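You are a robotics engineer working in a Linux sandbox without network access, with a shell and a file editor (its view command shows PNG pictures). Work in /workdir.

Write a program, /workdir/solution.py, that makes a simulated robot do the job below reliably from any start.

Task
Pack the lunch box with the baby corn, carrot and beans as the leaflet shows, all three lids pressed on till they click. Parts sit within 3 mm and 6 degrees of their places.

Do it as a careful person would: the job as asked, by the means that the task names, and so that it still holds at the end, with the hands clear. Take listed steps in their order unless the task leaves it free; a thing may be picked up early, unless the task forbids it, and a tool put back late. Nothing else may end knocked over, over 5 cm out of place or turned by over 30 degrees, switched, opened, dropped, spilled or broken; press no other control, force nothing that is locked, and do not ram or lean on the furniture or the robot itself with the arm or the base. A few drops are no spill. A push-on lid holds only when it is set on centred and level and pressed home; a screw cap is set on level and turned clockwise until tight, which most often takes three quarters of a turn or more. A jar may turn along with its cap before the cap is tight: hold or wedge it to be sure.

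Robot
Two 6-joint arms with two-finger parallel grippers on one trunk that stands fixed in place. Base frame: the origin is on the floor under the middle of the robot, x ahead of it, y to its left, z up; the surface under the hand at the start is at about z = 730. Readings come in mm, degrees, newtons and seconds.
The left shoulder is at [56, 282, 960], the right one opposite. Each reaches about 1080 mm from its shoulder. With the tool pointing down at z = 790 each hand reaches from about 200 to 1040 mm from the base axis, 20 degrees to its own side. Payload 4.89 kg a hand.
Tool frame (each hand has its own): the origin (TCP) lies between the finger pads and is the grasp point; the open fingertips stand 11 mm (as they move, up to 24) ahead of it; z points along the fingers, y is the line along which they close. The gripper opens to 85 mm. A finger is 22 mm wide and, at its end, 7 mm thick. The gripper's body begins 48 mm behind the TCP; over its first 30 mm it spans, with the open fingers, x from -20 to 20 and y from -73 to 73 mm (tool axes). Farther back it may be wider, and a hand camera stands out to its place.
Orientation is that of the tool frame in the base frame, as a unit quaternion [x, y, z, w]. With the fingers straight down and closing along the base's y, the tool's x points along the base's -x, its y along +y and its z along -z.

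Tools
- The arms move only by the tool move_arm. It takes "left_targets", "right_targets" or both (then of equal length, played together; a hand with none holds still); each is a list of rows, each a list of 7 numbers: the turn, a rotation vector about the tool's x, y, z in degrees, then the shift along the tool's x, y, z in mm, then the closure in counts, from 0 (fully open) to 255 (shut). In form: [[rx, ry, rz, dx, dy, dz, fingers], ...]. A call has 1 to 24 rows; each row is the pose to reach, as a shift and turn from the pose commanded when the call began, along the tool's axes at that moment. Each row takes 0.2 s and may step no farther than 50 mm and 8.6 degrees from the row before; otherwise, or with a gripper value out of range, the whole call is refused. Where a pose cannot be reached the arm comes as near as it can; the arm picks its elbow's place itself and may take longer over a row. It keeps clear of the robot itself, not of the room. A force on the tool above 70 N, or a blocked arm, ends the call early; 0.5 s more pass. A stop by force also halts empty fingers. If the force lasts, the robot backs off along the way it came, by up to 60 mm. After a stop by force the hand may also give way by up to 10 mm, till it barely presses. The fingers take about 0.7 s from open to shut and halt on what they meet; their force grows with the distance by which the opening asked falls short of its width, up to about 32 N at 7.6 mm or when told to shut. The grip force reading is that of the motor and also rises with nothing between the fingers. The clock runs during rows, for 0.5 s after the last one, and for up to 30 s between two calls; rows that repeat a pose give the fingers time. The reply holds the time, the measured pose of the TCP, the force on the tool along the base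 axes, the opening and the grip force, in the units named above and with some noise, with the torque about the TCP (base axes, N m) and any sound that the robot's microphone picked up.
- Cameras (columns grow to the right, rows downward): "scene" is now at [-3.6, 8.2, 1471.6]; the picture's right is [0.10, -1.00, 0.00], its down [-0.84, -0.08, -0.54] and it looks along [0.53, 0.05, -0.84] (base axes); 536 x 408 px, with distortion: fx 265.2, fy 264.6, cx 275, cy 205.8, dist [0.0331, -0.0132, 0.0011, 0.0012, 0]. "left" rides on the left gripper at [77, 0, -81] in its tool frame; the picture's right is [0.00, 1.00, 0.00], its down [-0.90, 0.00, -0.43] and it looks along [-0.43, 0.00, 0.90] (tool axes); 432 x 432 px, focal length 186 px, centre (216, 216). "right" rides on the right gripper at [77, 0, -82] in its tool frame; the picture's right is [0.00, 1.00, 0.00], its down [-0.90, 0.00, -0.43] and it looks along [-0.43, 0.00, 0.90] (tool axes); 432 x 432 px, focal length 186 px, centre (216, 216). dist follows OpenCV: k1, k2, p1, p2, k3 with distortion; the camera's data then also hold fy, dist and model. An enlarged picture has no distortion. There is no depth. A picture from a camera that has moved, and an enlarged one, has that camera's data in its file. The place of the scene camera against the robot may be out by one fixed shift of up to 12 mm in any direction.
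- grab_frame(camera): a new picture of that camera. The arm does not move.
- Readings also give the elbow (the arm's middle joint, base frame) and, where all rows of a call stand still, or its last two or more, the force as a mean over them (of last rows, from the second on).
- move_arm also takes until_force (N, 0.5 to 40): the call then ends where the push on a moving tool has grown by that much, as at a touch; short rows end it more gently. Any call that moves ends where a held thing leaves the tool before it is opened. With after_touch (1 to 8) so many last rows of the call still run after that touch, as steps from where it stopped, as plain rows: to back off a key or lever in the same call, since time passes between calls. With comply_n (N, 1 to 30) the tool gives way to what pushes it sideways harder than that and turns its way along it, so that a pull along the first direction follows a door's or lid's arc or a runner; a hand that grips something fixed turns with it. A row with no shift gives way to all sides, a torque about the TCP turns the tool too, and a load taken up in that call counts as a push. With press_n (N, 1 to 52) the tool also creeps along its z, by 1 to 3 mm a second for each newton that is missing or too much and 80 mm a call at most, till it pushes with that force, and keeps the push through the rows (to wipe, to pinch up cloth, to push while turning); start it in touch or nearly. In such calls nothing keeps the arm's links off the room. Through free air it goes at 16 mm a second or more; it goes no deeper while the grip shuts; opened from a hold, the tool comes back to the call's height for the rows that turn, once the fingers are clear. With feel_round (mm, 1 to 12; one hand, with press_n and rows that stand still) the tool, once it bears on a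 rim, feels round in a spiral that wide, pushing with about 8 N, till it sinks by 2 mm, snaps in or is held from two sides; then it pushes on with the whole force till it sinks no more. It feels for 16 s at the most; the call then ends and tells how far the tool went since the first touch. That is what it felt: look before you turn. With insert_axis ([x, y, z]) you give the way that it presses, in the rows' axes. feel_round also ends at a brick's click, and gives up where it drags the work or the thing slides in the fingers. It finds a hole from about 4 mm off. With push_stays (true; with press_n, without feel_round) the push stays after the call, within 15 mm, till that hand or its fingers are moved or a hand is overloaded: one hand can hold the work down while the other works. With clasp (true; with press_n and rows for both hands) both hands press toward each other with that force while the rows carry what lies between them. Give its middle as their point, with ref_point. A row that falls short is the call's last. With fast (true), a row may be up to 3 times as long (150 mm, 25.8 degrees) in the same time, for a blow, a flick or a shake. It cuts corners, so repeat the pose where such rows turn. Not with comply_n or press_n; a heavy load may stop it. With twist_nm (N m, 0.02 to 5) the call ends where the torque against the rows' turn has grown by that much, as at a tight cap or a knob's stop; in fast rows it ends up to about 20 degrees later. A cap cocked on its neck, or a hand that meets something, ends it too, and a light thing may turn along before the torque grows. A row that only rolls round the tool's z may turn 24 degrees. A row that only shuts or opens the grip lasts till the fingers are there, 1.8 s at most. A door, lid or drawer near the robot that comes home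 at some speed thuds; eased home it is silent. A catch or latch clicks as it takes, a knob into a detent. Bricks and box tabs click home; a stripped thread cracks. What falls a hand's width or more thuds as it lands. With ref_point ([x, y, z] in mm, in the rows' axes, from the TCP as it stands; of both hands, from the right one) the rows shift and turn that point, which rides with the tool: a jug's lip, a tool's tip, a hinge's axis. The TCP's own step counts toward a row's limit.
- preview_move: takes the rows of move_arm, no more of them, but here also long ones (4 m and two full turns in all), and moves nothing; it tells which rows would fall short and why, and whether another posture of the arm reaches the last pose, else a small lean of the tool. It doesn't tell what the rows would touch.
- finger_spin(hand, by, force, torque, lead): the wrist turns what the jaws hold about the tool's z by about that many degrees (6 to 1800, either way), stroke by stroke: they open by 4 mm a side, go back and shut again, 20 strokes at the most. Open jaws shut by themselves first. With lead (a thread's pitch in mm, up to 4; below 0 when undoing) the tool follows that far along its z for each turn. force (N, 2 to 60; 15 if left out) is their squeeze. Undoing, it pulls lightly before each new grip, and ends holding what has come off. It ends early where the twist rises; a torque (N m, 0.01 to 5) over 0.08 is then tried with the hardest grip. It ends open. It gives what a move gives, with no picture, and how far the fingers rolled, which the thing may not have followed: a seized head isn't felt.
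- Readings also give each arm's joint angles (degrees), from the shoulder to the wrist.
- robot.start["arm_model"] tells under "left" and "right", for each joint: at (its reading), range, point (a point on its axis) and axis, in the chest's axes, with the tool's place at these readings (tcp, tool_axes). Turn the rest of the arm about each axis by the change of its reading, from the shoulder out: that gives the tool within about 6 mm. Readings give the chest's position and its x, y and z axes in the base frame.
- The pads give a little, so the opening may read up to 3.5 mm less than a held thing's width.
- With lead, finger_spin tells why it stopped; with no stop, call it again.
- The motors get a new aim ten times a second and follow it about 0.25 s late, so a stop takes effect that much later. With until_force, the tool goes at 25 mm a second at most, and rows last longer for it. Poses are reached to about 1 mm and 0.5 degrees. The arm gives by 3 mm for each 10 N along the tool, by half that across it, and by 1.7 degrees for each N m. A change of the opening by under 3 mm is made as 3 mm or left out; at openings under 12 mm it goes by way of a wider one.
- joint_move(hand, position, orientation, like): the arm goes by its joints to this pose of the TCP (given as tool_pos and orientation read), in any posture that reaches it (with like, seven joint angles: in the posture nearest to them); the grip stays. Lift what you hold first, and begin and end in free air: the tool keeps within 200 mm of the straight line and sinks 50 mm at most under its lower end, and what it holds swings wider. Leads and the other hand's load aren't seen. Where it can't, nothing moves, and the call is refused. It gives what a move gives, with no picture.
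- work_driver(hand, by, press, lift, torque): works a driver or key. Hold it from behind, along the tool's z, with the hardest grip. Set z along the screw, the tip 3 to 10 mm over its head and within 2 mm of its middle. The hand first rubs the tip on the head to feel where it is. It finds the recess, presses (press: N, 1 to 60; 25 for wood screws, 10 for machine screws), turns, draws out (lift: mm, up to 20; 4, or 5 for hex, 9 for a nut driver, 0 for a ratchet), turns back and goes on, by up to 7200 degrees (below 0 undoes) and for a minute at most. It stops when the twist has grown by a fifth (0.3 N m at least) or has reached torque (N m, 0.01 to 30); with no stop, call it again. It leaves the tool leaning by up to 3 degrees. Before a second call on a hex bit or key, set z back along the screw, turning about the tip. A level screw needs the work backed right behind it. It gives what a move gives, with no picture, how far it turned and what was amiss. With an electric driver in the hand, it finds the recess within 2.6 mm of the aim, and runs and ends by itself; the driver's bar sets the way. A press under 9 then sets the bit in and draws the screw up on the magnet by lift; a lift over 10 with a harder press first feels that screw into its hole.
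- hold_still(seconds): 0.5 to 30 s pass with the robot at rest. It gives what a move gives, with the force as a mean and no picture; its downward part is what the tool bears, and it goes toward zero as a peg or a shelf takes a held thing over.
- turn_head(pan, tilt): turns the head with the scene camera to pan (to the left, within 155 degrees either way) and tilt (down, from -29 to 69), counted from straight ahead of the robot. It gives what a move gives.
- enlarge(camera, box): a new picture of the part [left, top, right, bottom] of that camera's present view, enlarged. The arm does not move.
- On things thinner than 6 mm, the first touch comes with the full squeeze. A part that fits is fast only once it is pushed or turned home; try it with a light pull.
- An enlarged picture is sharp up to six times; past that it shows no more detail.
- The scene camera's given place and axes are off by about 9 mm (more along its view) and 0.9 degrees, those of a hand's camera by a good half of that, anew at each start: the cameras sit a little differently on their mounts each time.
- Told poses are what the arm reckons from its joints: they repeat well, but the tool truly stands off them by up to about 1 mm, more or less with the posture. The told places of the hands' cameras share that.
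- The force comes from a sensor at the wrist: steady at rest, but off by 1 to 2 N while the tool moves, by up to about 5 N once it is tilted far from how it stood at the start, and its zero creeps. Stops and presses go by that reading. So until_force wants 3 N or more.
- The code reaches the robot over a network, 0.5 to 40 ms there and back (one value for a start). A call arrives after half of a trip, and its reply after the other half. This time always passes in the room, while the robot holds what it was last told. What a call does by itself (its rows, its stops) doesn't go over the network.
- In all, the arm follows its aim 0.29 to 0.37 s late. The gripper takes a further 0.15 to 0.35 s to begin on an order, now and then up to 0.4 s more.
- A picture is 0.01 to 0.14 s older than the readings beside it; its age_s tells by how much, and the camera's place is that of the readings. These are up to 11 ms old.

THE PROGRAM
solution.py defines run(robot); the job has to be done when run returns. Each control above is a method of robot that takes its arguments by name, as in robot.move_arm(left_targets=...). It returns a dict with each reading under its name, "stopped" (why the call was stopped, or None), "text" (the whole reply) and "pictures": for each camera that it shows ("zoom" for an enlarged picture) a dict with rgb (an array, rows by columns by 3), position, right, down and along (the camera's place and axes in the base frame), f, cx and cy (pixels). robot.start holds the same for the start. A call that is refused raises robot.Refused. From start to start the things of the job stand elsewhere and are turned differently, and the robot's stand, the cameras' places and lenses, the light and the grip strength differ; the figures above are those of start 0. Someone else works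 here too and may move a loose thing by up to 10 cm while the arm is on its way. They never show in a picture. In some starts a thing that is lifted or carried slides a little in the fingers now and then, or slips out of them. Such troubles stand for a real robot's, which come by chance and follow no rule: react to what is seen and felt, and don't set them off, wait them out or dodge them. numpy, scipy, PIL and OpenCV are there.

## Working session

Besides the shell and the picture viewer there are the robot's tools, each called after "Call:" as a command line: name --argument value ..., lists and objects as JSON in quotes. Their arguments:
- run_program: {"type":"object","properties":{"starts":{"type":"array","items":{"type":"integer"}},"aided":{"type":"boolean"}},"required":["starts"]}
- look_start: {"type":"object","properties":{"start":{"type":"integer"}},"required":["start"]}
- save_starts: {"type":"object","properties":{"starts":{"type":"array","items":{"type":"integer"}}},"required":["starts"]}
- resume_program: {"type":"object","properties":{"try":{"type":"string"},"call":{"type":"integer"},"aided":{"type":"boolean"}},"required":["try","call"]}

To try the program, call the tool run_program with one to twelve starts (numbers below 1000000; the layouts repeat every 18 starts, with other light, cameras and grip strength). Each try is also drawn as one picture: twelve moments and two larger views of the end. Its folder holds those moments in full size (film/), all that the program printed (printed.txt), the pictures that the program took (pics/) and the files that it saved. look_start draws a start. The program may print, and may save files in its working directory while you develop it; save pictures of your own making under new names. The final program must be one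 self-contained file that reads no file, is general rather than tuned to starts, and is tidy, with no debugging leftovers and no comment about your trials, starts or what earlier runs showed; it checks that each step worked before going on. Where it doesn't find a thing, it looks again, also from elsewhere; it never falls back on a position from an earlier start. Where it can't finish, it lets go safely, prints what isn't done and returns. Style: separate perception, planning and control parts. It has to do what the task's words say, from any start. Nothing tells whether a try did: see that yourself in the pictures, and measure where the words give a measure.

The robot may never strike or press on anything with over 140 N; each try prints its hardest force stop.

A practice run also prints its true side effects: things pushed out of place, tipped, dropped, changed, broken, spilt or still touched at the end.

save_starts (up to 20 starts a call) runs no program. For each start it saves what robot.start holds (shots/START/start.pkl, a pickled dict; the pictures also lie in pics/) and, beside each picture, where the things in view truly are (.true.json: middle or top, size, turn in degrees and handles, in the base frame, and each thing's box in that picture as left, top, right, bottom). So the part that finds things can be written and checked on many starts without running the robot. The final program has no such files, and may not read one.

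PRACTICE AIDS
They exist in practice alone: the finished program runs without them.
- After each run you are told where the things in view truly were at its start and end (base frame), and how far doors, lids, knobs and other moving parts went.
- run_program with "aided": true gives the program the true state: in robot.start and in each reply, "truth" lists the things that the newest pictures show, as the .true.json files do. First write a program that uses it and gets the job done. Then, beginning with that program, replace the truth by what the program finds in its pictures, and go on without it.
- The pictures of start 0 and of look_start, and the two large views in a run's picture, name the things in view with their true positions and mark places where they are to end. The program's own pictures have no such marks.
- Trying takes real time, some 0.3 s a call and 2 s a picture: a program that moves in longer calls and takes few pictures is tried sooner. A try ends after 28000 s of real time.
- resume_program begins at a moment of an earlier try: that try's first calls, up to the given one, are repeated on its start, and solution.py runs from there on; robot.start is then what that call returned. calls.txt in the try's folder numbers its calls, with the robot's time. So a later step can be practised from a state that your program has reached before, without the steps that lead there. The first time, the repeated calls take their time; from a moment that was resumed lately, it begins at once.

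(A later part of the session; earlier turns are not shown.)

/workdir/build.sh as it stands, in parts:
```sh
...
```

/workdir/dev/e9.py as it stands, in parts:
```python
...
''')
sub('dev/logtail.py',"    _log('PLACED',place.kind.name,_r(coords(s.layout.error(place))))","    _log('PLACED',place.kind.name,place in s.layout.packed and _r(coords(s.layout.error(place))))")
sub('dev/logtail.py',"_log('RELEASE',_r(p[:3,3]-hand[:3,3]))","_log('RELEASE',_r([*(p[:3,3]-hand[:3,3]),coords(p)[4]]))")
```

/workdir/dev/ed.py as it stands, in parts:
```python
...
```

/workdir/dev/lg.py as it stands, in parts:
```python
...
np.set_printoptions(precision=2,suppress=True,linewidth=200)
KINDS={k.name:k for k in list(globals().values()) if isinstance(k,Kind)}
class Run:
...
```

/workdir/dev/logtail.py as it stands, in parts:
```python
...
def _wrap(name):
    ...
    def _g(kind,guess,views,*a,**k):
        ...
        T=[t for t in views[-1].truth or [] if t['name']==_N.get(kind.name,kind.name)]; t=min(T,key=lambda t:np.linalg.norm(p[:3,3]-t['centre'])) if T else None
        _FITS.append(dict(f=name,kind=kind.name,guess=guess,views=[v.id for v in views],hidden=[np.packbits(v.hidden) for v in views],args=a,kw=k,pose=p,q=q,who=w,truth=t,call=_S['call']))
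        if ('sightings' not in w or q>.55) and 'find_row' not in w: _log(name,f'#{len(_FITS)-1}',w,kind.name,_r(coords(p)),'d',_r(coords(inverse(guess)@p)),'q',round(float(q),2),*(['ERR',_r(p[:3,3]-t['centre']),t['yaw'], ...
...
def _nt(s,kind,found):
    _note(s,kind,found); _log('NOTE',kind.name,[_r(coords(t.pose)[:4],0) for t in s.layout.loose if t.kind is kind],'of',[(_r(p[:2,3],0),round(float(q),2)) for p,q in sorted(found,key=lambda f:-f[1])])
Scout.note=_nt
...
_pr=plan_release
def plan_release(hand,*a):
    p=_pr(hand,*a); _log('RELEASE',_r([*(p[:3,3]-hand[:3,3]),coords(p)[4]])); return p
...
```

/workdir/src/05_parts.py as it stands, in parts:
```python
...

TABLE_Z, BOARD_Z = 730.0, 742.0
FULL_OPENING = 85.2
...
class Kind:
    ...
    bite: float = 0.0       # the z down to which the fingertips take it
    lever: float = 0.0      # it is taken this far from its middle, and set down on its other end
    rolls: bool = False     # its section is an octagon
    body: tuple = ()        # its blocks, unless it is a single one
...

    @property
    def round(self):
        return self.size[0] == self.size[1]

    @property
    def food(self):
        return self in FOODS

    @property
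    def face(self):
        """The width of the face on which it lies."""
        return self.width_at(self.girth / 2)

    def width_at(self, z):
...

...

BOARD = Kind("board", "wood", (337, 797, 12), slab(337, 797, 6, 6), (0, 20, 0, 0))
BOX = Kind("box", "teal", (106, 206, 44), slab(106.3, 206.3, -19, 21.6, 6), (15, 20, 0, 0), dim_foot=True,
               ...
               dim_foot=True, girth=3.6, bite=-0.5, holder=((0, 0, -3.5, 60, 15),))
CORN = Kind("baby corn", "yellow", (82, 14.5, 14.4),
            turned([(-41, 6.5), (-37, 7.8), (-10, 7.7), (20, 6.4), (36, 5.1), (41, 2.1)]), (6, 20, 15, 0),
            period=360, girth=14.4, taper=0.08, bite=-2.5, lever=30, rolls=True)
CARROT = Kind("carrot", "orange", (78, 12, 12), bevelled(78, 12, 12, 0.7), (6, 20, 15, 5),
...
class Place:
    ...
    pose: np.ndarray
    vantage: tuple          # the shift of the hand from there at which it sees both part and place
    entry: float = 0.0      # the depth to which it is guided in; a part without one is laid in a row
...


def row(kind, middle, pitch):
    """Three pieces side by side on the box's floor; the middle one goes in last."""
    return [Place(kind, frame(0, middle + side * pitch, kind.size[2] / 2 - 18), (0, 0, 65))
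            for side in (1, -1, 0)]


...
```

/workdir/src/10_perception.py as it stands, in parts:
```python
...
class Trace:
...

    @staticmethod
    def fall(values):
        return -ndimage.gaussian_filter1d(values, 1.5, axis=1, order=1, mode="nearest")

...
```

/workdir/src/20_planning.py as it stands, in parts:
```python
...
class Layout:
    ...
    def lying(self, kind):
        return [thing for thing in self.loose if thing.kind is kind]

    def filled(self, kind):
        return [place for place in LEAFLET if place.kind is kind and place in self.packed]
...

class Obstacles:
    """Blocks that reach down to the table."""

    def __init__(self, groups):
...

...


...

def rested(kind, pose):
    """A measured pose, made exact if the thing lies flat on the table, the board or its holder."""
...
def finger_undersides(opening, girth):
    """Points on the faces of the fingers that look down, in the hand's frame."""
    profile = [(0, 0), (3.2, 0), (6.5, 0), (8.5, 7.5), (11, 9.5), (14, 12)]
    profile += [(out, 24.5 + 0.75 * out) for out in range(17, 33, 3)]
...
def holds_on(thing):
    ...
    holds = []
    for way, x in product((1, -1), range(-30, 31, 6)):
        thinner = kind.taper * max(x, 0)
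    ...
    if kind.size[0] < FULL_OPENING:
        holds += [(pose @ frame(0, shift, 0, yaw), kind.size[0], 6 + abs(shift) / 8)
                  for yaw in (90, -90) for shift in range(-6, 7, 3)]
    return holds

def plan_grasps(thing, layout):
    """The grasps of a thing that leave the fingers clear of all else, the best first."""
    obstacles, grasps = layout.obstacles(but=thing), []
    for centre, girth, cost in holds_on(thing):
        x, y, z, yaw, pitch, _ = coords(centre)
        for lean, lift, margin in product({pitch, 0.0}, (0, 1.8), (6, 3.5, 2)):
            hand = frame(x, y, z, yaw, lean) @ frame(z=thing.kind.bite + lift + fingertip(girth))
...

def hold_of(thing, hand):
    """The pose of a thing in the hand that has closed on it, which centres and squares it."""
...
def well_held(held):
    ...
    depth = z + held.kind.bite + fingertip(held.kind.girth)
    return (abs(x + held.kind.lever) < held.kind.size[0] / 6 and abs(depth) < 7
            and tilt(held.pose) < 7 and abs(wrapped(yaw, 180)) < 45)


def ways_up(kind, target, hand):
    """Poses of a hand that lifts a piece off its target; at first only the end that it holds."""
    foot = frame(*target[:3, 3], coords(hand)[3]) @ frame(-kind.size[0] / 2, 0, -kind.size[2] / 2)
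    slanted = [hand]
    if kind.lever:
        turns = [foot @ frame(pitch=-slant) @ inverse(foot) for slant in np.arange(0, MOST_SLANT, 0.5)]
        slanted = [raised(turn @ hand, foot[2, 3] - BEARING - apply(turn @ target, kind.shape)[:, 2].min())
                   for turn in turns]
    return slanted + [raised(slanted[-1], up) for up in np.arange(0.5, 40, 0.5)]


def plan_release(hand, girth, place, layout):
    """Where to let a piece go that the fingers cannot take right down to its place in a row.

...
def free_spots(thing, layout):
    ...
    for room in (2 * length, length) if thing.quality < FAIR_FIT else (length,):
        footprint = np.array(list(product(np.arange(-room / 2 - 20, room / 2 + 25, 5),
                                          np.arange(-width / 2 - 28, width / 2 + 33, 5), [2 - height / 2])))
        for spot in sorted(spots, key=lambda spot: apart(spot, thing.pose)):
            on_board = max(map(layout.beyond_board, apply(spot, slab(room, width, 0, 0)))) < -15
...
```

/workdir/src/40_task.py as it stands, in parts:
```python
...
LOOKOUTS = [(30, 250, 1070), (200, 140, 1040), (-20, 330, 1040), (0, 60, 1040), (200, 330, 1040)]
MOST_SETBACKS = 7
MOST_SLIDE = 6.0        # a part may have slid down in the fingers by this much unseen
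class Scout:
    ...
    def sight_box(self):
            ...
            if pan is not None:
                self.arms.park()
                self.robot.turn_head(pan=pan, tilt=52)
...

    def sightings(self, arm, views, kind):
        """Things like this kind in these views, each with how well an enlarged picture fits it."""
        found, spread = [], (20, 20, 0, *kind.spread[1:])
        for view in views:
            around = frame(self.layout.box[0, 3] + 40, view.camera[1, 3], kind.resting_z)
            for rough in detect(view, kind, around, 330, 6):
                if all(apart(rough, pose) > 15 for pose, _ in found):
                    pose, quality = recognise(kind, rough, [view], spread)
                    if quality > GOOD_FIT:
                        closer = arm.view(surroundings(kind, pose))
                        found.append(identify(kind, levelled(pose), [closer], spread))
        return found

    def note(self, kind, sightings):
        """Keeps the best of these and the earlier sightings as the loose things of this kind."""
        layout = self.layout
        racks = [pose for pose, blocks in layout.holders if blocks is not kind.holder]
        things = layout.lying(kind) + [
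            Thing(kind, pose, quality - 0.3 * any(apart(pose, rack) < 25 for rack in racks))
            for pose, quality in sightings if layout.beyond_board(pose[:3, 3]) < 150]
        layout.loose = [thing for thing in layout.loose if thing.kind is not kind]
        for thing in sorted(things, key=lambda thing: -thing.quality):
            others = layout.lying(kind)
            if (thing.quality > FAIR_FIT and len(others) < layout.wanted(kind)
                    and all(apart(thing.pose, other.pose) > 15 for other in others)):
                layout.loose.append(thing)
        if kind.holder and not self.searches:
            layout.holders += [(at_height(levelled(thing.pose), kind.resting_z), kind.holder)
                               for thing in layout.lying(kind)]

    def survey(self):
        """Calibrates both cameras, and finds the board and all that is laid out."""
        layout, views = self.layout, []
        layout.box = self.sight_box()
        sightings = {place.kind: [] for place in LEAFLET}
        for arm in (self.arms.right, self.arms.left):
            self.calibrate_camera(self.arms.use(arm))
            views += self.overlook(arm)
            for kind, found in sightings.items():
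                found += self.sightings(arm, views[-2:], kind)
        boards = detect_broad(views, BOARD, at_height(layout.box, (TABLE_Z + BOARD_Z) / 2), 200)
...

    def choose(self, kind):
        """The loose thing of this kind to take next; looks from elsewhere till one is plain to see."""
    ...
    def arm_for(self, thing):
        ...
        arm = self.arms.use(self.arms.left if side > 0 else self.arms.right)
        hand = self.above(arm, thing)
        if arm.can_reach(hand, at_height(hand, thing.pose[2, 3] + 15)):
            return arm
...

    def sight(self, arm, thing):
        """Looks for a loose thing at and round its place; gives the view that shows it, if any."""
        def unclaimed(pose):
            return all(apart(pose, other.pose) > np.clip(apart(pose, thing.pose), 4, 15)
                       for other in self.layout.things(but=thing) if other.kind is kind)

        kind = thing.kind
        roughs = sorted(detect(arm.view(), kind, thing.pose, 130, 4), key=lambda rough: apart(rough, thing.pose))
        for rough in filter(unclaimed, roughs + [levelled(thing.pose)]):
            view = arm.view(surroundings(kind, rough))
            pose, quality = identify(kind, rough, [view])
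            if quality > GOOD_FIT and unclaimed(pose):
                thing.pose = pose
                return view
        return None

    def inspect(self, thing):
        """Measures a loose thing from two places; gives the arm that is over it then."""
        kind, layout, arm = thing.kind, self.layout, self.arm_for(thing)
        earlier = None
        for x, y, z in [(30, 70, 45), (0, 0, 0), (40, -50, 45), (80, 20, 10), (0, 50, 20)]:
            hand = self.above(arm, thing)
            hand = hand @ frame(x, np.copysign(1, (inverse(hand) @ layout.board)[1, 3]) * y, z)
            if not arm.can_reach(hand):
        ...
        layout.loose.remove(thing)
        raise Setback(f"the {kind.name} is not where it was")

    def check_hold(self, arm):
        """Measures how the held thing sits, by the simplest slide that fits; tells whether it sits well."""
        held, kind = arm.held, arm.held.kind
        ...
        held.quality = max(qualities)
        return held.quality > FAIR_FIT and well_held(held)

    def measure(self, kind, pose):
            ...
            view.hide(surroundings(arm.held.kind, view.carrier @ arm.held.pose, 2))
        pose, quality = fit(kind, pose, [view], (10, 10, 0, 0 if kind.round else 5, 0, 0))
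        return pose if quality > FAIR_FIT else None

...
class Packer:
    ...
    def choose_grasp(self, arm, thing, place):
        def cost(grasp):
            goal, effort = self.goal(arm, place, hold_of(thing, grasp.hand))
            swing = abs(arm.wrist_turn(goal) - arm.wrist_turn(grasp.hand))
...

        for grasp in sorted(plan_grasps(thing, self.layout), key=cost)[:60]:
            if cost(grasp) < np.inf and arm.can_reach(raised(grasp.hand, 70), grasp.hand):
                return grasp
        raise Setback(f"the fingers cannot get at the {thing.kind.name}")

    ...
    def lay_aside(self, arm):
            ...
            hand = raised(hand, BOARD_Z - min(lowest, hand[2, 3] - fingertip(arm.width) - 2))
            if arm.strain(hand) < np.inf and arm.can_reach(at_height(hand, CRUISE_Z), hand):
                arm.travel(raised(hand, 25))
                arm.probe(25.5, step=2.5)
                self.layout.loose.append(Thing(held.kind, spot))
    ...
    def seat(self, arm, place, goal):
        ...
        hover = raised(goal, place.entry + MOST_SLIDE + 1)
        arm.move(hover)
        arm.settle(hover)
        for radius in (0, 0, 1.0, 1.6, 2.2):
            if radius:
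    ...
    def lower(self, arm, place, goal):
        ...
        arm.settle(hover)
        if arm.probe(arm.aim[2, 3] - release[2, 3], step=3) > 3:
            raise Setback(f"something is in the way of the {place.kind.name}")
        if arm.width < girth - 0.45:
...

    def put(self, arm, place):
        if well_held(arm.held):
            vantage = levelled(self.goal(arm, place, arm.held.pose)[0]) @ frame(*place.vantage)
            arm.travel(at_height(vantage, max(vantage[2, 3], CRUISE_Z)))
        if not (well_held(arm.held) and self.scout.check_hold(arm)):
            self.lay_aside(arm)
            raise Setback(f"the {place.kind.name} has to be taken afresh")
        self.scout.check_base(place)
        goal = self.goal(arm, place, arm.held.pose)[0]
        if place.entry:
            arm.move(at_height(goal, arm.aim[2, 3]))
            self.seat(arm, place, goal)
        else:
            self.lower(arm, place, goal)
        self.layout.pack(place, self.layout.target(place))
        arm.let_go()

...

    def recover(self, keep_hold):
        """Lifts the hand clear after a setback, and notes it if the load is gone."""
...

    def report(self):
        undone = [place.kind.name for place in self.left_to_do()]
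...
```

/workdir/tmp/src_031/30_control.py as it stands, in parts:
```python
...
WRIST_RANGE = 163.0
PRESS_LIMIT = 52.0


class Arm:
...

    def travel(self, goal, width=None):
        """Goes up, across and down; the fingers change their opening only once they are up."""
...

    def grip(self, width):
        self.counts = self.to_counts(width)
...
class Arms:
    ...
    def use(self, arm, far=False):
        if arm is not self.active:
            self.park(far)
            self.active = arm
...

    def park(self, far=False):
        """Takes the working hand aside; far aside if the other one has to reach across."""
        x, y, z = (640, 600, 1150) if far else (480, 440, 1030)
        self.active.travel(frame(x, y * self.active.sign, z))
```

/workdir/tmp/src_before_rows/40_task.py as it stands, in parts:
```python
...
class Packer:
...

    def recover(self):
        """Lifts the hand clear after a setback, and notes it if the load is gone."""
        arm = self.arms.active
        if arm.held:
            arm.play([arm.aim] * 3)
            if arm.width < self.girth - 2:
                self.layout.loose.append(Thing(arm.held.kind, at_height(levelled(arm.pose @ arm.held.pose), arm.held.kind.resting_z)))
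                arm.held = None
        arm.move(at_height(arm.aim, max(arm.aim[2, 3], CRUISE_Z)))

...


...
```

```bash
cd /workdir && cp -r src tmp/src_035 && cd dev && cat > e11.py <<'E'
from ed import *
# ---- parts
sub('05','TABLE_Z, BOARD_Z = 730.0, 742.0','TABLE_Z, BOARD_Z, RIM_Z = 730.0, 742.0, 786.0')
sub('05','''    rolls: bool''','''    skid: float = 0.0       # let go at a slant, it skids ahead by this times the slant's square
    rolls: bool''')
sub('05','''    lever: float = 0.0      # it is taken this far from its middle, and set down on its other end''','''    lever: float = 0.0      # it is taken this far from its middle''')
sub('05','''    @property
    def face(self):''','''    @property
    def postures(self):
        """The kinds as which it may be found."""
        return (DIVIDER, FLAT_DIVIDER) if self.name == DIVIDER.name else (self,)

    @property
    def overhang(self):
        """How far it sticks out from the fingers that hold it."""
        return self.size[0] / 2 + self.lever

    @property
    def face(self):''')
sub('05','(337, 797, 12), slab','(340, 800, 12), slab')
sub('05','''CORN = Kind(''','''FLAT_DIVIDER = Kind("divider", "white", (99, 31, 3.6), slab(99, 31, -1.8, 1.8), (6, 20, 10, 15),
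                    girth=31, bite=-0.9, lever=30)
CORN = Kind(''')
sub('05','taper=0.08, bite=-2.5, lever=30,','taper=0.08, bite=-2.5, lever=30, skid=0.0044,')
sub('05','''    vantage: tuple          # the shift of the hand from there at which it sees both part and place''','''    vantage: tuple          # from this far back, to the side and up, the hand sees both part and place''')
sub('05','kind.size[2] / 2 - 18), (0, 0, 65))','kind.size[2] / 2 - 18), (0, -48 - side * pitch, 65))')
# ---- planning
sub('20','''if thing.kind is kind]

    def filled''','''if thing.kind in kind.postures]

    def filled''')
sub('20','''

class Obstacles:''','''
    def taken(self, thing):
        """Whether a thing or rack of another kind is known to stand where this one was sighted."""
        groups = [(other.pose, other.kind.blocks) for other in [Thing(BOX, self.box), *self.loose]
                  if other.kind not in thing.kind.postures]
        groups += [(pose, blocks) for pose, blocks in self.holders if blocks is not thing.kind.postures[0].holder]
        return Obstacles(groups).clearance(at_height(thing.pose, BOARD_Z)[None, :3, 3]) < 2


class Obstacles:''')
sub('20','[(0, 0), (3.2, 0), (6.5, 0), (8.5, 7.5), (11, 9.5), (14, 12)]','[(0, 0), (3.2, 0), (6.5, 0), (8.5, 6), (10.6, 6), (12, 8), (14, 12)]')
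sub('20','for shift in range(-6, 7, 3)]','for shift in np.arange(-9, 10, 1.5)]')
sub('20','''        x, y, z, yaw, pitch, _ = coords(centre)
''','''        x, y, z, yaw, pitch, roll = coords(centre)
        z -= (thing.kind is FLAT_DIVIDER) * girth / 2 * abs(np.sin(np.radians(roll)))
''')
sub('20','''def hold_of(''','''def plan_drag(thing, layout):
    """The shortest stroke that slides a thing, by its top, to where the fingers can get at it."""
    kind, obstacles = thing.kind, layout.obstacles(but=thing)
    length, width, height = kind.size
    opening = length / 4
    edges = apply(thing.pose, grid(length - 2, width - 2, 3 - height / 2))
    room = min(obstacles.clearance(edges), 1) - 0.5
    tops = [levelled(thing.pose) @ frame(0, 0, height / 2 + fingertip(opening), yaw) for yaw in (90, 0)]
    for distance, angle in product((15, 30, 50, 75, 100), range(0, 360, 15)):
        way = (tops[0] @ frame(yaw=angle))[:3, 0] * distance
        moved = Thing(kind, frame(*way) @ thing.pose)
        if (layout.beyond_board(moved.pose[:3, 3]) < max(layout.beyond_board(thing.pose[:3, 3]), -width)
                and all(obstacles.clearance(edges + way * share) > room for share in np.linspace(0, 1, 12))
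                and any(grasp.opening > grasp.girth + 6 for grasp in plan_grasps(moved, layout, obstacles))):
            strokes = [Stroke(top, frame(*way) @ top, opening, bears=True) for top in tops]
            for stroke in strokes:
                if stroke.room(obstacles) > 0.8:
                    return stroke
    return None


def hold_of(''')
sub('20','''def plan_grasps(thing, layout):''','''def plan_grasps(thing, layout, obstacles):''')
sub('20','''    obstacles, grasps = layout.obstacles(but=thing), []''','''    grasps = []''')
sub('20','''def rested(''','''def grid(length, width, z):
    """Points that cover a level rectangle."""
    return np.array(list(product(*(np.linspace(-side / 2, side / 2, 2 + int(side / 4)) for side in (length, width)),
                                 [z])))


def rested(''')
between('20','        footprint = np.array(list(product(np.arange(-room','        for spot in sorted','''        footprint = grid(room + 44, width + 60, 2 - height / 2)
''')
sub('20','''    return (abs(x + held.kind.lever) < held.kind.size[0] / 6 and abs(depth) < 7
            and tilt(held.pose) < 7 and abs(wrapped(yaw, 180)) < 45)
''','''    return (held.quality > FAIR_FIT and abs(x + held.kind.lever) < held.kind.size[0] / 6
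            and abs(depth) < 7 and tilt(held.pose) < 7 and abs(wrapped(yaw, 180)) < 45)


def drooped(held, sag):
    """The pose of a held piece whose free end hangs lower by this much."""
    pivot = frame(z=held.pose[2, 3])
    return pivot @ frame(pitch=-np.degrees(sag / held.kind.overhang)) @ inverse(pivot) @ held.pose
''')
between('20','def ways_up','def plan_release','''def ways_up(kind, target, hand):
    """Poses of a hand from which a piece falls onto its target; food stays on its free end at first."""
    foot = frame(*target[:3, 3], coords(hand)[3]) @ frame(-kind.size[0] / 2, 0, -kind.size[2] / 2)
    pose = hand
    for slant in np.arange(0, MOST_SLANT * kind.food, 0.5):
        turn = frame(*-target[:3, 0] * kind.skid * slant ** 2) @ foot @ frame(pitch=-slant) @ inverse(foot)
        pose = raised(turn @ hand, foot[2, 3] - BEARING - apply(turn @ target, kind.shape)[:, 2].min())
        yield pose
    for up in np.arange(0, 40, 0.5):
        yield raised(pose, up)


''')
# ---- control
sub('30','''    @staticmethod
    def to_counts''','''    @property
    def load_gone(self):
        return self.held and (self.width < self.held_width - 2 or self.reading("gripper_force") < 1.5)

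    @property
    def cruise(self):
        """The height for crossing the board; a load that may have turned unseen is carried higher."""
        if self.held and (self.held.kind is DIVIDER or self.held.quality < FAIR_FIT):
            return max(CRUISE_Z, RIM_Z + 37 + self.held.kind.overhang)
        return CRUISE_Z

    @staticmethod
    def to_counts''')
between('30','    def travel(','    def grip(','''    def aloft(self, pose):
        return at_height(pose, max(pose[2, 3], self.cruise))

    def travel(self, goal, width=None):
        """Goes up, across and down; the fingers change their opening only once they are up."""
        start = self.aloft(self.aim)
        if width is not None and self.aim[2, 3] < self.cruise - 3:
            self.move(start)
        self.move(start, self.aloft(goal), goal, width=width)

''')
sub('30','''    def park(self''','''    def hand_over(self, meeting):
        """Stands a divider up that is held by its edges: the other hand takes it by its faces."""
        giver, taker = self.active, self.idle
        hold = frame(-giver.held.pose[0, 3] - 40, 0, -DIVIDER.bite - fingertip(DIVIDER.girth)) * [-1, 1, 1, 1]
        giver.travel(meeting @ frame(roll=-45 * giver.sign) @ frame(*-giver.held.pose[:3, 3]))

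    def park(self''')
between('30','    def hand_over','    def park(self','''    def hand_over(self, meeting):
        """Stands up a divider that is held by its edges: the other hand takes it by its faces."""
        giver, taker = self.active, self.idle
        given = giver.held.pose[:3, 3]
        taken = np.array([given[0] + HAND_GAP, 0, -DIVIDER.bite - fingertip(DIVIDER.girth)])
        give, take = (meeting @ frame(roll=-45 * arm.sign) @ frame(*-hold)
                      for arm, hold in ((giver, given), (taker, taken)))
        giver.travel(raised(levelled(give), 20))
        giver.move(give)
        try:
            taker.travel(take @ frame(z=60), width=24)
            taker.move(take, step=12)
            taker.grip(0)
            if abs(taker.width - DIVIDER.girth) > 2:
                taker.grip(24)
                taker.move(take @ frame(z=60))
                raise Setback("the other hand missed the divider")
            taker.take(Thing(DIVIDER, frame(*taken)))
            self.active = taker
            giver.let_go(8)
            giver.move(give @ frame(z=60))
        finally:
            self.idle.park()
''')
between('30','    def park(self',None,'')
sub('30','''            self.park(far)''','''            self.active.park(far)''')
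sub('30','''    def grip(self''','''    def park(self, far=False):
        """Takes the hand aside; far aside if the other one has to reach across."""
        x, y, z = (640, 600, 1150) if far else (480, 440, 1030)
        self.travel(frame(x, y * self.sign, z))

    def grip(self''')
sub('30','''PRESS_LIMIT = 52.0''','''PRESS_LIMIT = 52.0
HAND_GAP = 40.0         # two hands on one divider are this far apart along it''')
# ---- task
sub('40','self.arms.park','self.arms.active.park',0)
sub('40','MOST_SETBACKS = 7','MOST_SETBACKS = 14')
between('40','    def sightings','    def choose(','''    def sightings(self, arm, views, kind):
        """Things like this kind in these views, each with how well an enlarged picture fits it."""
        found, spread = [], (20, 20, 0, *kind.spread[1:])
        for view in views:
            around = frame(self.layout.box[0, 3] + 40, view.camera[1, 3], kind.resting_z)
            for rough in detect(view, kind, around, 330, 6):
                if all(apart(rough, thing.pose) > 15 for thing in found):
                    pose, quality = recognise(kind, rough, [view], spread)
                    if quality > GOOD_FIT:
                        closer = arm.view(surroundings(kind, pose))
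                        found.append(Thing(kind, *identify(kind, levelled(pose), [closer], spread)))
        return found

    def note(self, kind, sightings):
        """Keeps the best of these and the earlier sightings as the loose things of this kind."""
        layout = self.layout
        things = layout.lying(kind) + [Thing(thing.kind, thing.pose, thing.quality - 0.3 * layout.taken(thing))
                                       for thing in sightings if layout.beyond_board(thing.pose[:3, 3]) < 150]
        layout.loose = [thing for thing in layout.loose if thing not in things]
        for thing in sorted(things, key=lambda thing: -thing.quality):
            others = layout.lying(kind)
            if (thing.quality > FAIR_FIT and len(others) < layout.wanted(kind)
                    and all(apart(thing.pose, other.pose) > 15 for other in others)):
                layout.loose.append(thing)

    def survey(self):
        """Calibrates both cameras, and finds the board and all that is laid out."""
        layout, views = self.layout, []
        layout.box = self.sight_box()
        sightings = {place.kind: [] for place in LEAFLET}
        for arm in (self.arms.right, self.arms.left):
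            self.calibrate_camera(self.arms.use(arm))
            views += self.overlook(arm)
            for kind, found in sightings.items():
                found += self.sightings(arm, views[-2:], kind)
        boards = detect_broad(views, BOARD, at_height(layout.box, (TABLE_Z + BOARD_Z) / 2), 200)
        if not boards:
            raise Setback("the board is not to be seen")
        layout.board = boards[0]
        for kind, found in sightings.items():
            self.note(kind, found)
            if len(layout.lying(kind)) < layout.wanted(kind):
                self.search(kind)
            layout.holders += [(at_height(levelled(thing.pose), kind.resting_z), kind.holder)
                               for thing in layout.lying(kind) if kind.holder]

    def search(self, kind):
        self.searches += 1
        for arm in (self.arms.active, self.arms.idle):
            views = self.overlook(arm)
            self.note(kind, [thing for posture in kind.postures for thing in self.sightings(arm, views, posture)])

''')
between('40','    def sight(self','    def inspect','''    def sight(self, arm, thing):
        """Looks for a loose thing at and round its place; gives the view that shows it, if any."""
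        def unclaimed(pose):
            return all(apart(pose, other.pose) > np.clip(apart(pose, thing.pose), 4, 15)
                       for other in self.layout.things(but=thing) if other.kind in thing.kind.postures)

        def matches(kind):
            last = raised(levelled(thing.pose), (kind.size[2] - thing.kind.size[2]) / 2)
            roughs = sorted(detect(wide, kind, last, 130, 4), key=lambda rough: apart(rough, last))
            for rough in filter(unclaimed, roughs + [last]):
                view = arm.view(surroundings(kind, rough))
                pose, quality = identify(kind, rough, [view])
                if quality > (GOOD_FIT if kind is thing.kind else SURE_FIT) and unclaimed(pose):
                    yield quality - apart(pose, last) / 300, kind, pose, view

        wide = arm.view()
        found = [match for kind in thing.kind.postures for match in islice(matches(kind), 1)]
        if not found:
            return None
        _, thing.kind, thing.pose, view = max(found, key=lambda match: match[0])
        return view

''')
sub('40','''        kind, layout, arm = thing.kind, self.layout, self.arm_for(thing)
        earlier = None
''','''        layout, arm, earlier = self.layout, self.arm_for(thing), None
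''')
sub('40','''            hand = self.above(arm, thing)
            hand = hand @ frame(x,''','''            kind, hand = thing.kind, self.above(arm, thing)
            hand = hand @ frame(x,''')
sub('40','''        raise Setback(f"the {kind.name} is not where it was")

    def check_hold''','''        raise Setback(f"the {thing.kind.name} is not where it was")

    def check_hold''')
sub('40','''by the simplest slide that fits; tells whether it sits well."""''','''by the simplest slide that fits."""''')
sub('40','''        return held.quality > FAIR_FIT and well_held(held)
''','')
sub('40','''        pose, quality = fit(kind, pose, [view], (10, 10, 0, 0 if kind.round else 5, 0, 0))
''','''        spread = (10, 10, 0, 0 if kind.round else 5, 0, 0)
        pose, quality = max(fit(kind, pose, [view], spread), fit(kind, pose, [view], spread, (1.5, 1.2, 1.2)),
                            key=lambda f: f[1])
''')
sub('40','''        def cost(grasp):
            goal, effort''','''        def cost(grasp):
            goal, effort''')
sub('40','''plan_grasps(thing, self.layout), key=cost)[:60]:''','''plan_grasps(thing, self.layout, self.layout.obstacles(but=thing)), key=cost)[:60]:''')
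sub('40','''        raise Setback(f"the fingers cannot get at''','''        stroke = plan_drag(thing, self.layout)
        if stroke:
            arm.sweep(stroke)
            thing.pose = stroke.end @ inverse(stroke.start) @ thing.pose
        raise Setback(f"the fingers could not get at''')
sub('40','''arm.can_reach(at_height(hand, CRUISE_Z), hand):
                arm.travel(raised(hand, 25))
                arm.probe(25.5, step=2.5)''','''arm.can_reach(arm.aloft(hand), hand):
                arm.travel(arm.aloft(hand))
                arm.probe(arm.aim[2, 3] - hand[2, 3] + 0.5, step=2.5)''')
sub('40','''        arm.move(hover)
        arm.settle(hover)
        for radius''','''        arm.move(at_height(goal, arm.aim[2, 3]))
        if arm.probe(arm.aim[2, 3] - hover[2, 3], step=4, force=5) > 2:
            arm.held.quality = 0.0
            raise Setback(f"the {place.kind.name} hangs askew in the fingers")
        arm.settle(hover)
        for radius''')
sub('40','''        if arm.probe(arm.aim[2, 3] - release[2, 3], step=3) > 3:
            raise Setback(f"something is in the way of the {place.kind.name}")''','''        short = arm.probe(arm.aim[2, 3] - release[2, 3], step=3)
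        if short > BEARING + 1:
            if place.kind.food:
                arm.held.pose = drooped(arm.held, (short - 1.3) / release[2, 2])
            raise Setback(f"the {place.kind.name} touched down too early")''')
between('40','    def put(','        self.scout.check_base(place)','''    def put(self, arm, place):
        if well_held(arm.held) and arm.held.kind is FLAT_DIVIDER:
            self.arms.hand_over(frame(self.layout.box[0, 3] + 60, 0, HAND_OVER_Z))
            arm = self.arms.active
        arm.held.tries += 1
        if arm.held.tries > 2:
            arm.held.quality = 0.0
        if well_held(arm.held):
            back, aside, up = place.vantage
            hand = levelled(self.goal(arm, place, arm.held.pose)[0])
            arm.travel(arm.aloft(frame(*self.layout.target(place)[:3, 1] * aside) @ hand @ frame(back, 0, up)))
            self.scout.check_hold(arm)
        if not well_held(arm.held):
            self.lay_aside(arm)
            raise Setback(f"the {place.kind.name} has to be taken afresh")
''')
sub('40','''            arm.move(at_height(goal, arm.aim[2, 3]))
            self.seat(''','''            self.seat(''')
sub('40','MOST_SETBACKS = 14','HAND_OVER_Z = 850.0\nMOST_SETBACKS = 14')
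between('40','    def recover(','    def report','''    def recover(self):
        """Lifts the hand clear after a setback, and notes it if the load is gone."""
        arm = self.arms.active
        arm.play([arm.aim] * 3)
        if arm.load_gone:
            kind, pose = arm.held.kind, levelled(arm.pose @ arm.held.pose)
            self.layout.loose.append(Thing(kind, at_height(pose, BOARD_Z + kind.size[2] / 2)))
            arm.held = None
        arm.move(arm.aloft(arm.aim))

    def pack(self):
        self.scout.survey()
        setbacks, upset = Counter(), False
        while self.left_to_do():
            place = self.left_to_do()[0]
            try:
                if upset:
                    self.recover()
                upset = False
                self.fill(place)
            except Setback as setback:
                setbacks[place] += 1
                upset = True
                if setbacks[place] > MOST_SETBACKS:
                    raise
                print(f"Trying again: {setback}")

    def empty_hand(self):
        if self.arms.active.held:
            self.lay_aside(self.arms.active)

    def withdraw(self):
        """Lays down what is still held and takes the hand out of the way."""
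        for step in (self.recover, self.empty_hand, self.arms.active.park):
            try:
                step()
            except (Setback, self.scout.robot.Refused) as trouble:
                print(f"While withdrawing: {trouble}")

''')
sub('dev/logtail.py',"[(_r(p[:2,3],0),round(float(q),2)) for p,q in sorted(found,key=lambda f:-f[1])]","[(_r(t.pose[:2,3],0),round(float(t.quality),2)) for t in sorted(found,key=lambda f:-f.quality)]")
sub('dev/logtail.py',"for t in s.layout.loose if t.kind is kind]","for t in s.layout.lying(kind)]")
sub('dev/logtail.py',"dict(f=name,kind=kind.name,","dict(f=name,kind=kind.name+'_flat'*(kind is FLAT_DIVIDER),")
sub('dev/lg.py',"KINDS={k.name:k for","KINDS={k.name+'_flat'*(k is FLAT_DIVIDER):k for")
E
python e11.py && cd .. && ./build.sh dev/logtail.py && cd dev && python cover.py > ../tmp/cover_new.txt; python q2.py > ../tmp/q2_new.txt; diff ../tmp/cover_old.txt ../tmp/cover_new.txt; cut -c1-62 ../tmp/q2_old.txt | head -11 > ../tmp/a; cut -c1-62 ../tmp/q2_new.txt | head -11 | paste ../tmp/a -; tail -11 ../tmp/q2_new.txt
```

```text
1823 solution.py
baby corn [  0.  -15.   -1.4   0.    0.    0. ] 0.2 [509.   72	baby corn [  0.  -15.   -1.4   0.    0.    0. ] 0.2 [509.   72
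baby corn [ 19.31   6.5   21.71   0.   -25.5    0.  ] 0.1 [516	baby corn [ 19.55   4.5   24.94   0.   -29.5    0.  ] 0.1 [515
baby corn [ 11.1    0.    13.55   0.   -16.5    0.  ] 0.1 [512	baby corn [  9.9    0.    13.55   0.   -16.5    0.  ] 0.0 [511
carrot [-12.53 -11.    17.66   0.   -18.     0.  ] 0.2 [511.  	carrot [-12.53 -12.    17.66   0.   -18.     0.  ] 0.2 [511.  
carrot [-25.64   0.    29.32   0.   -31.5    0.  ] 0.1 [511.  	carrot [-25.64   0.    29.32   0.   -31.5    0.  ] 0.1 [511.  
carrot [-12.53   0.    17.66   0.   -18.     0.  ] 0.1 [511.  	carrot [-12.53   0.    17.66   0.   -18.     0.  ] 0.1 [511.  
bean [-13.44 -11.    20.55   0.   -20.     0.  ] 0.2 [510.   -	bean [-13.44 -12.    20.55   0.   -20.     0.  ] 0.2 [510.   -
bean [-24.39   0.    30.82   0.   -31.5    0.  ] 0.1 [510.   -	bean [-24.39   0.    30.82   0.   -31.5    0.  ] 0.1 [510.   -
bean [-13.44   0.    20.55   0.   -20.     0.  ] 0.1 [510.   -	bean [-16.55   0.    23.91   0.   -23.5    0.  ] 0.2 [510.   -
chopstick [ 0.   0.  11.5  0.   0.   0. ] 0.0 [545.3  85.  803	chopstick [ 0.   0.  11.5  0.   0.   0. ] 0.0 [545.3  85.  803
chopstick [ 0.   0.  11.5  0.   0.   0. ] 0.0 [554.7  85.  803	chopstick [ 0.   0.  11.5  0.   0.   0. ] 0.0 [554.7  85.  803
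carrot [-1.5] [np.float64(12.5)] (False, 40) 1.1
carrot [-9.8] [np.float64(4.2)] (False, 30) 1.1
carrot [-17.4] [np.float64(-3.4)] None 2.1
carrot [14, -17.3] [np.float64(0.0), np.float64(-3.3)] None 2.7
carrot [14, -0.6] [np.float64(0.0), np.float64(-0.6)] None 1.6
bean [12.4, -2.9] [np.float64(0.0), np.float64(-2.9)] (True, 35) 3.4
bean [12.4, -15.6] [np.float64(0.0), np.float64(-3.2)] (True, 65) 2.8
bean [12.4, 0, -15.6] [np.float64(0.0), np.float64(-3.2), np.float64(0.0)] (True, 65) 1.7
bean [12.4, 2.3] [np.float64(0.0), np.float64(2.3)] None 3.4
baby corn [16, 0] [np.float64(-0.3), np.float64(0.0)] None 1.6
baby corn [16, -21.9] [np.float64(-0.3), np.float64(-5.6)] (True, 25) 2.6
```

```bash
cd /workdir && cat > dev/exp_div.py <<'E'

# ===== experiment: mishaps with the dividers, then the corn =====
_E={'n':0}
del LEAFLET[5:]
_survey=Scout.survey
def _sv(s):
    _E['rng']=np.random.default_rng(int(s.robot.start['pictures']['left']['rgb'].sum())+SEED); _E['tip']=_E['rng'].random()<.5
    keep=list(LEAFLET); LEAFLET[:]=_ALL; _survey(s); LEAFLET[:]=keep; _print('tip' if _E['tip'] else 'thick')
Scout.survey=_sv
_ho=holds_on
def holds_on(thing): return [(p,g,c-2*(thing.kind.girth-g)*(_E['tip'] and thing.kind is CORN and g<20)) for p,g,c in _ho(thing)]
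_fetch=Packer.fetch
def _ft(s,place):
    _fetch(s,place); arm=s.arms.active; rng=_E['rng']
    if place.kind is DIVIDER and place not in _E:
        _E[place]=1
        if rng.random()<.3:
            a=rng.choice([-30,-15,-6,6,15,30]); _print('TURN',a); h=arm.held; arm.let_go(8); piv=arm.aim@frame(z=-14)
            arm.move(raised(piv@frame(pitch=a)@inverse(piv)@arm.aim,4)); arm.grip(0); arm.take(h); arm.move(arm.aloft(arm.aim)); arm.move(levelled(arm.aim))
        else:
            t=rng.uniform(.1,.9); a=coords(arm.aloft(arm.aim)); b=coords(s.goal(arm,place,arm.held.pose)[0]); b[2]=a[2]; b[3]=a[3]+wrapped(b[3]-a[3]); c=a+(b-a)*t; c[5]=rng.choice([-14,14])
            _print('DROP',round(t,2)); arm.travel(frame(*c)); h=arm.held; arm.let_go(10); arm.grip(0); arm.held=h; raise Setback('dropped')
Packer.fetch=_ft
E
sed -i 's/^del LEAFLET\[5:\]/SEED=0; _ALL=list(LEAFLET); del LEAFLET[5:]/' dev/exp_div.py && ./build.sh dev/logtail.py dev/exp_div.py && cd dev && cat > t4.py <<'E'
from cover import *
L=make(DIVIDER); L.box=frame(623,30,764); L.board=frame(653,30,736); L.holders=[(frame(747,y,757.5,90),DIVIDER.holder) for y in (105,-45)]
for k,p in [(FLAT_DIVIDER,frame(708,-44,743.8,107)),(FLAT_DIVIDER,frame(695,30,743.8,90)),(FLAT_DIVIDER,frame(623,50,747.8,10)),(FLAT_DIVIDER,frame(623,112,747.8,0)),(FLAT_DIVIDER,frame(655,50,747.8,90)),(BEAN,frame(471.9,219,735,99.5)),(BEAN,frame(477.5,219,735,90)),(CARROT,frame(563,30,748,90))]:
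    th=Thing(k,p); t=time.time(); g=plan_grasps(th,L,L.obstacles()); print(k.name,len(g),g and (coords(hold_of(th,g[0].hand)),g[0].opening))
    s=plan_drag(th,L); print('  ',s and (coords(s.start),coords(s.end)),round(time.time()-t,1))
E
python t4.py
```

```text
1846 solution.py
divider 0 []
   (array([ 708.  ,  -44.  ,  769.15, -163.  ,   -0.  ,    0.  ]), array([ 709.05,  -73.98,  769.15, -163.  ,   -0.  ,    0.  ])) 1.3
divider 0 []
   (array([695.  ,  30.  , 769.15, 180.  ,  -0.  ,   0.  ]), array([720.98,  15.  , 769.15, 180.  ,  -0.  ,   0.  ])) 3.8
divider 132 (array([-30.  ,   0.  , -23.85,   0.  ,  -0.  ,   0.  ]), 43.0)
   None 0.2
divider 0 []
   (array([623.  , 112.  , 773.15,  90.  ,  -0.  ,   0.  ]), array([623.  ,  82.  , 773.15,  90.  ,  -0.  ,   0.  ])) 0.6
divider 0 []
   (array([655.  ,  50.  , 773.15, 180.  ,  -0.  ,   0.  ]), array([625.  ,  50.  , 773.15, 180.  ,  -0.  ,   0.  ])) 2.8
bean 0 []
   None 0.4
bean 24 (array([ -9. ,   0. , -10.3, -90. ,  -0. ,   0. ]), 85.2)
   None 0.8
carrot 36 (array([ -7.5,   0. , -12.6, -90. ,  -0. ,   0. ]), 85.2)
   None 23.4
```

```bash
cd /workdir/dev && cat > e12.py <<'E'
from ed import *
between('20','    tops = [levelled(thing.pose)','def hold_of(','''    tops = [levelled(thing.pose) @ frame(0, aside, height / 2 + fingertip(opening), yaw)
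            for aside, yaw in product((0, 7, -7), (90, 0))]
    for distance, angle in product((15, 30, 50, 75, 100), range(0, 360, 15)):
        way = (tops[0] @ frame(yaw=angle))[:3, 0] * distance
        moved = Thing(kind, frame(*way) @ thing.pose)
        if (layout.beyond_board(moved.pose[:3, 3]) < max(layout.beyond_board(thing.pose[:3, 3]), -width)
                and all(obstacles.clearance(edges + way * share) > room for share in np.linspace(0, 1, 12))):
            strokes = (Stroke(top, frame(*way) @ top, opening, bears=True) for top in tops)
            stroke = next((stroke for stroke in strokes if stroke.room(obstacles) > 0.8), None)
            if stroke and any(grasp.opening > grasp.girth + 6 for grasp in plan_grasps(moved, layout, obstacles)):
                return stroke
    return None


''')
sub('20','np.arange(-9, 10, 1.5)]','np.arange(-12, 13, 1.5)]')
sub('20','6 + abs(shift) / 8)','6 + (shift / 6) ** 2)')
sub('20','range(-30, 31, 6)','range(-36, 37, 6)')
E
python e12.py && python t4.py | tail -6 && cd .. && ./build.sh dev/logtail.py dev/exp_div.py
```

```text
bean 24 (array([-12. ,   0. , -10.3, -90. ,  -0. ,   0. ]), 85.2)
   None 0.5
bean 48 (array([ -9. ,   0. , -10.3, -90. ,  -0. ,   0. ]), 85.2)
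   None 1.0
carrot 60 (array([ -7.5,   0. , -12.6, -90. ,  -0. ,   0. ]), 85.2)
   (array([556.  ,  30.  , 778.01, 180.  ,  -0.  ,   0.  ]), array([541.  ,  30.  , 778.01, 180.  ,  -0.  ,   0.  ])) 1.0
1846 solution.py
```

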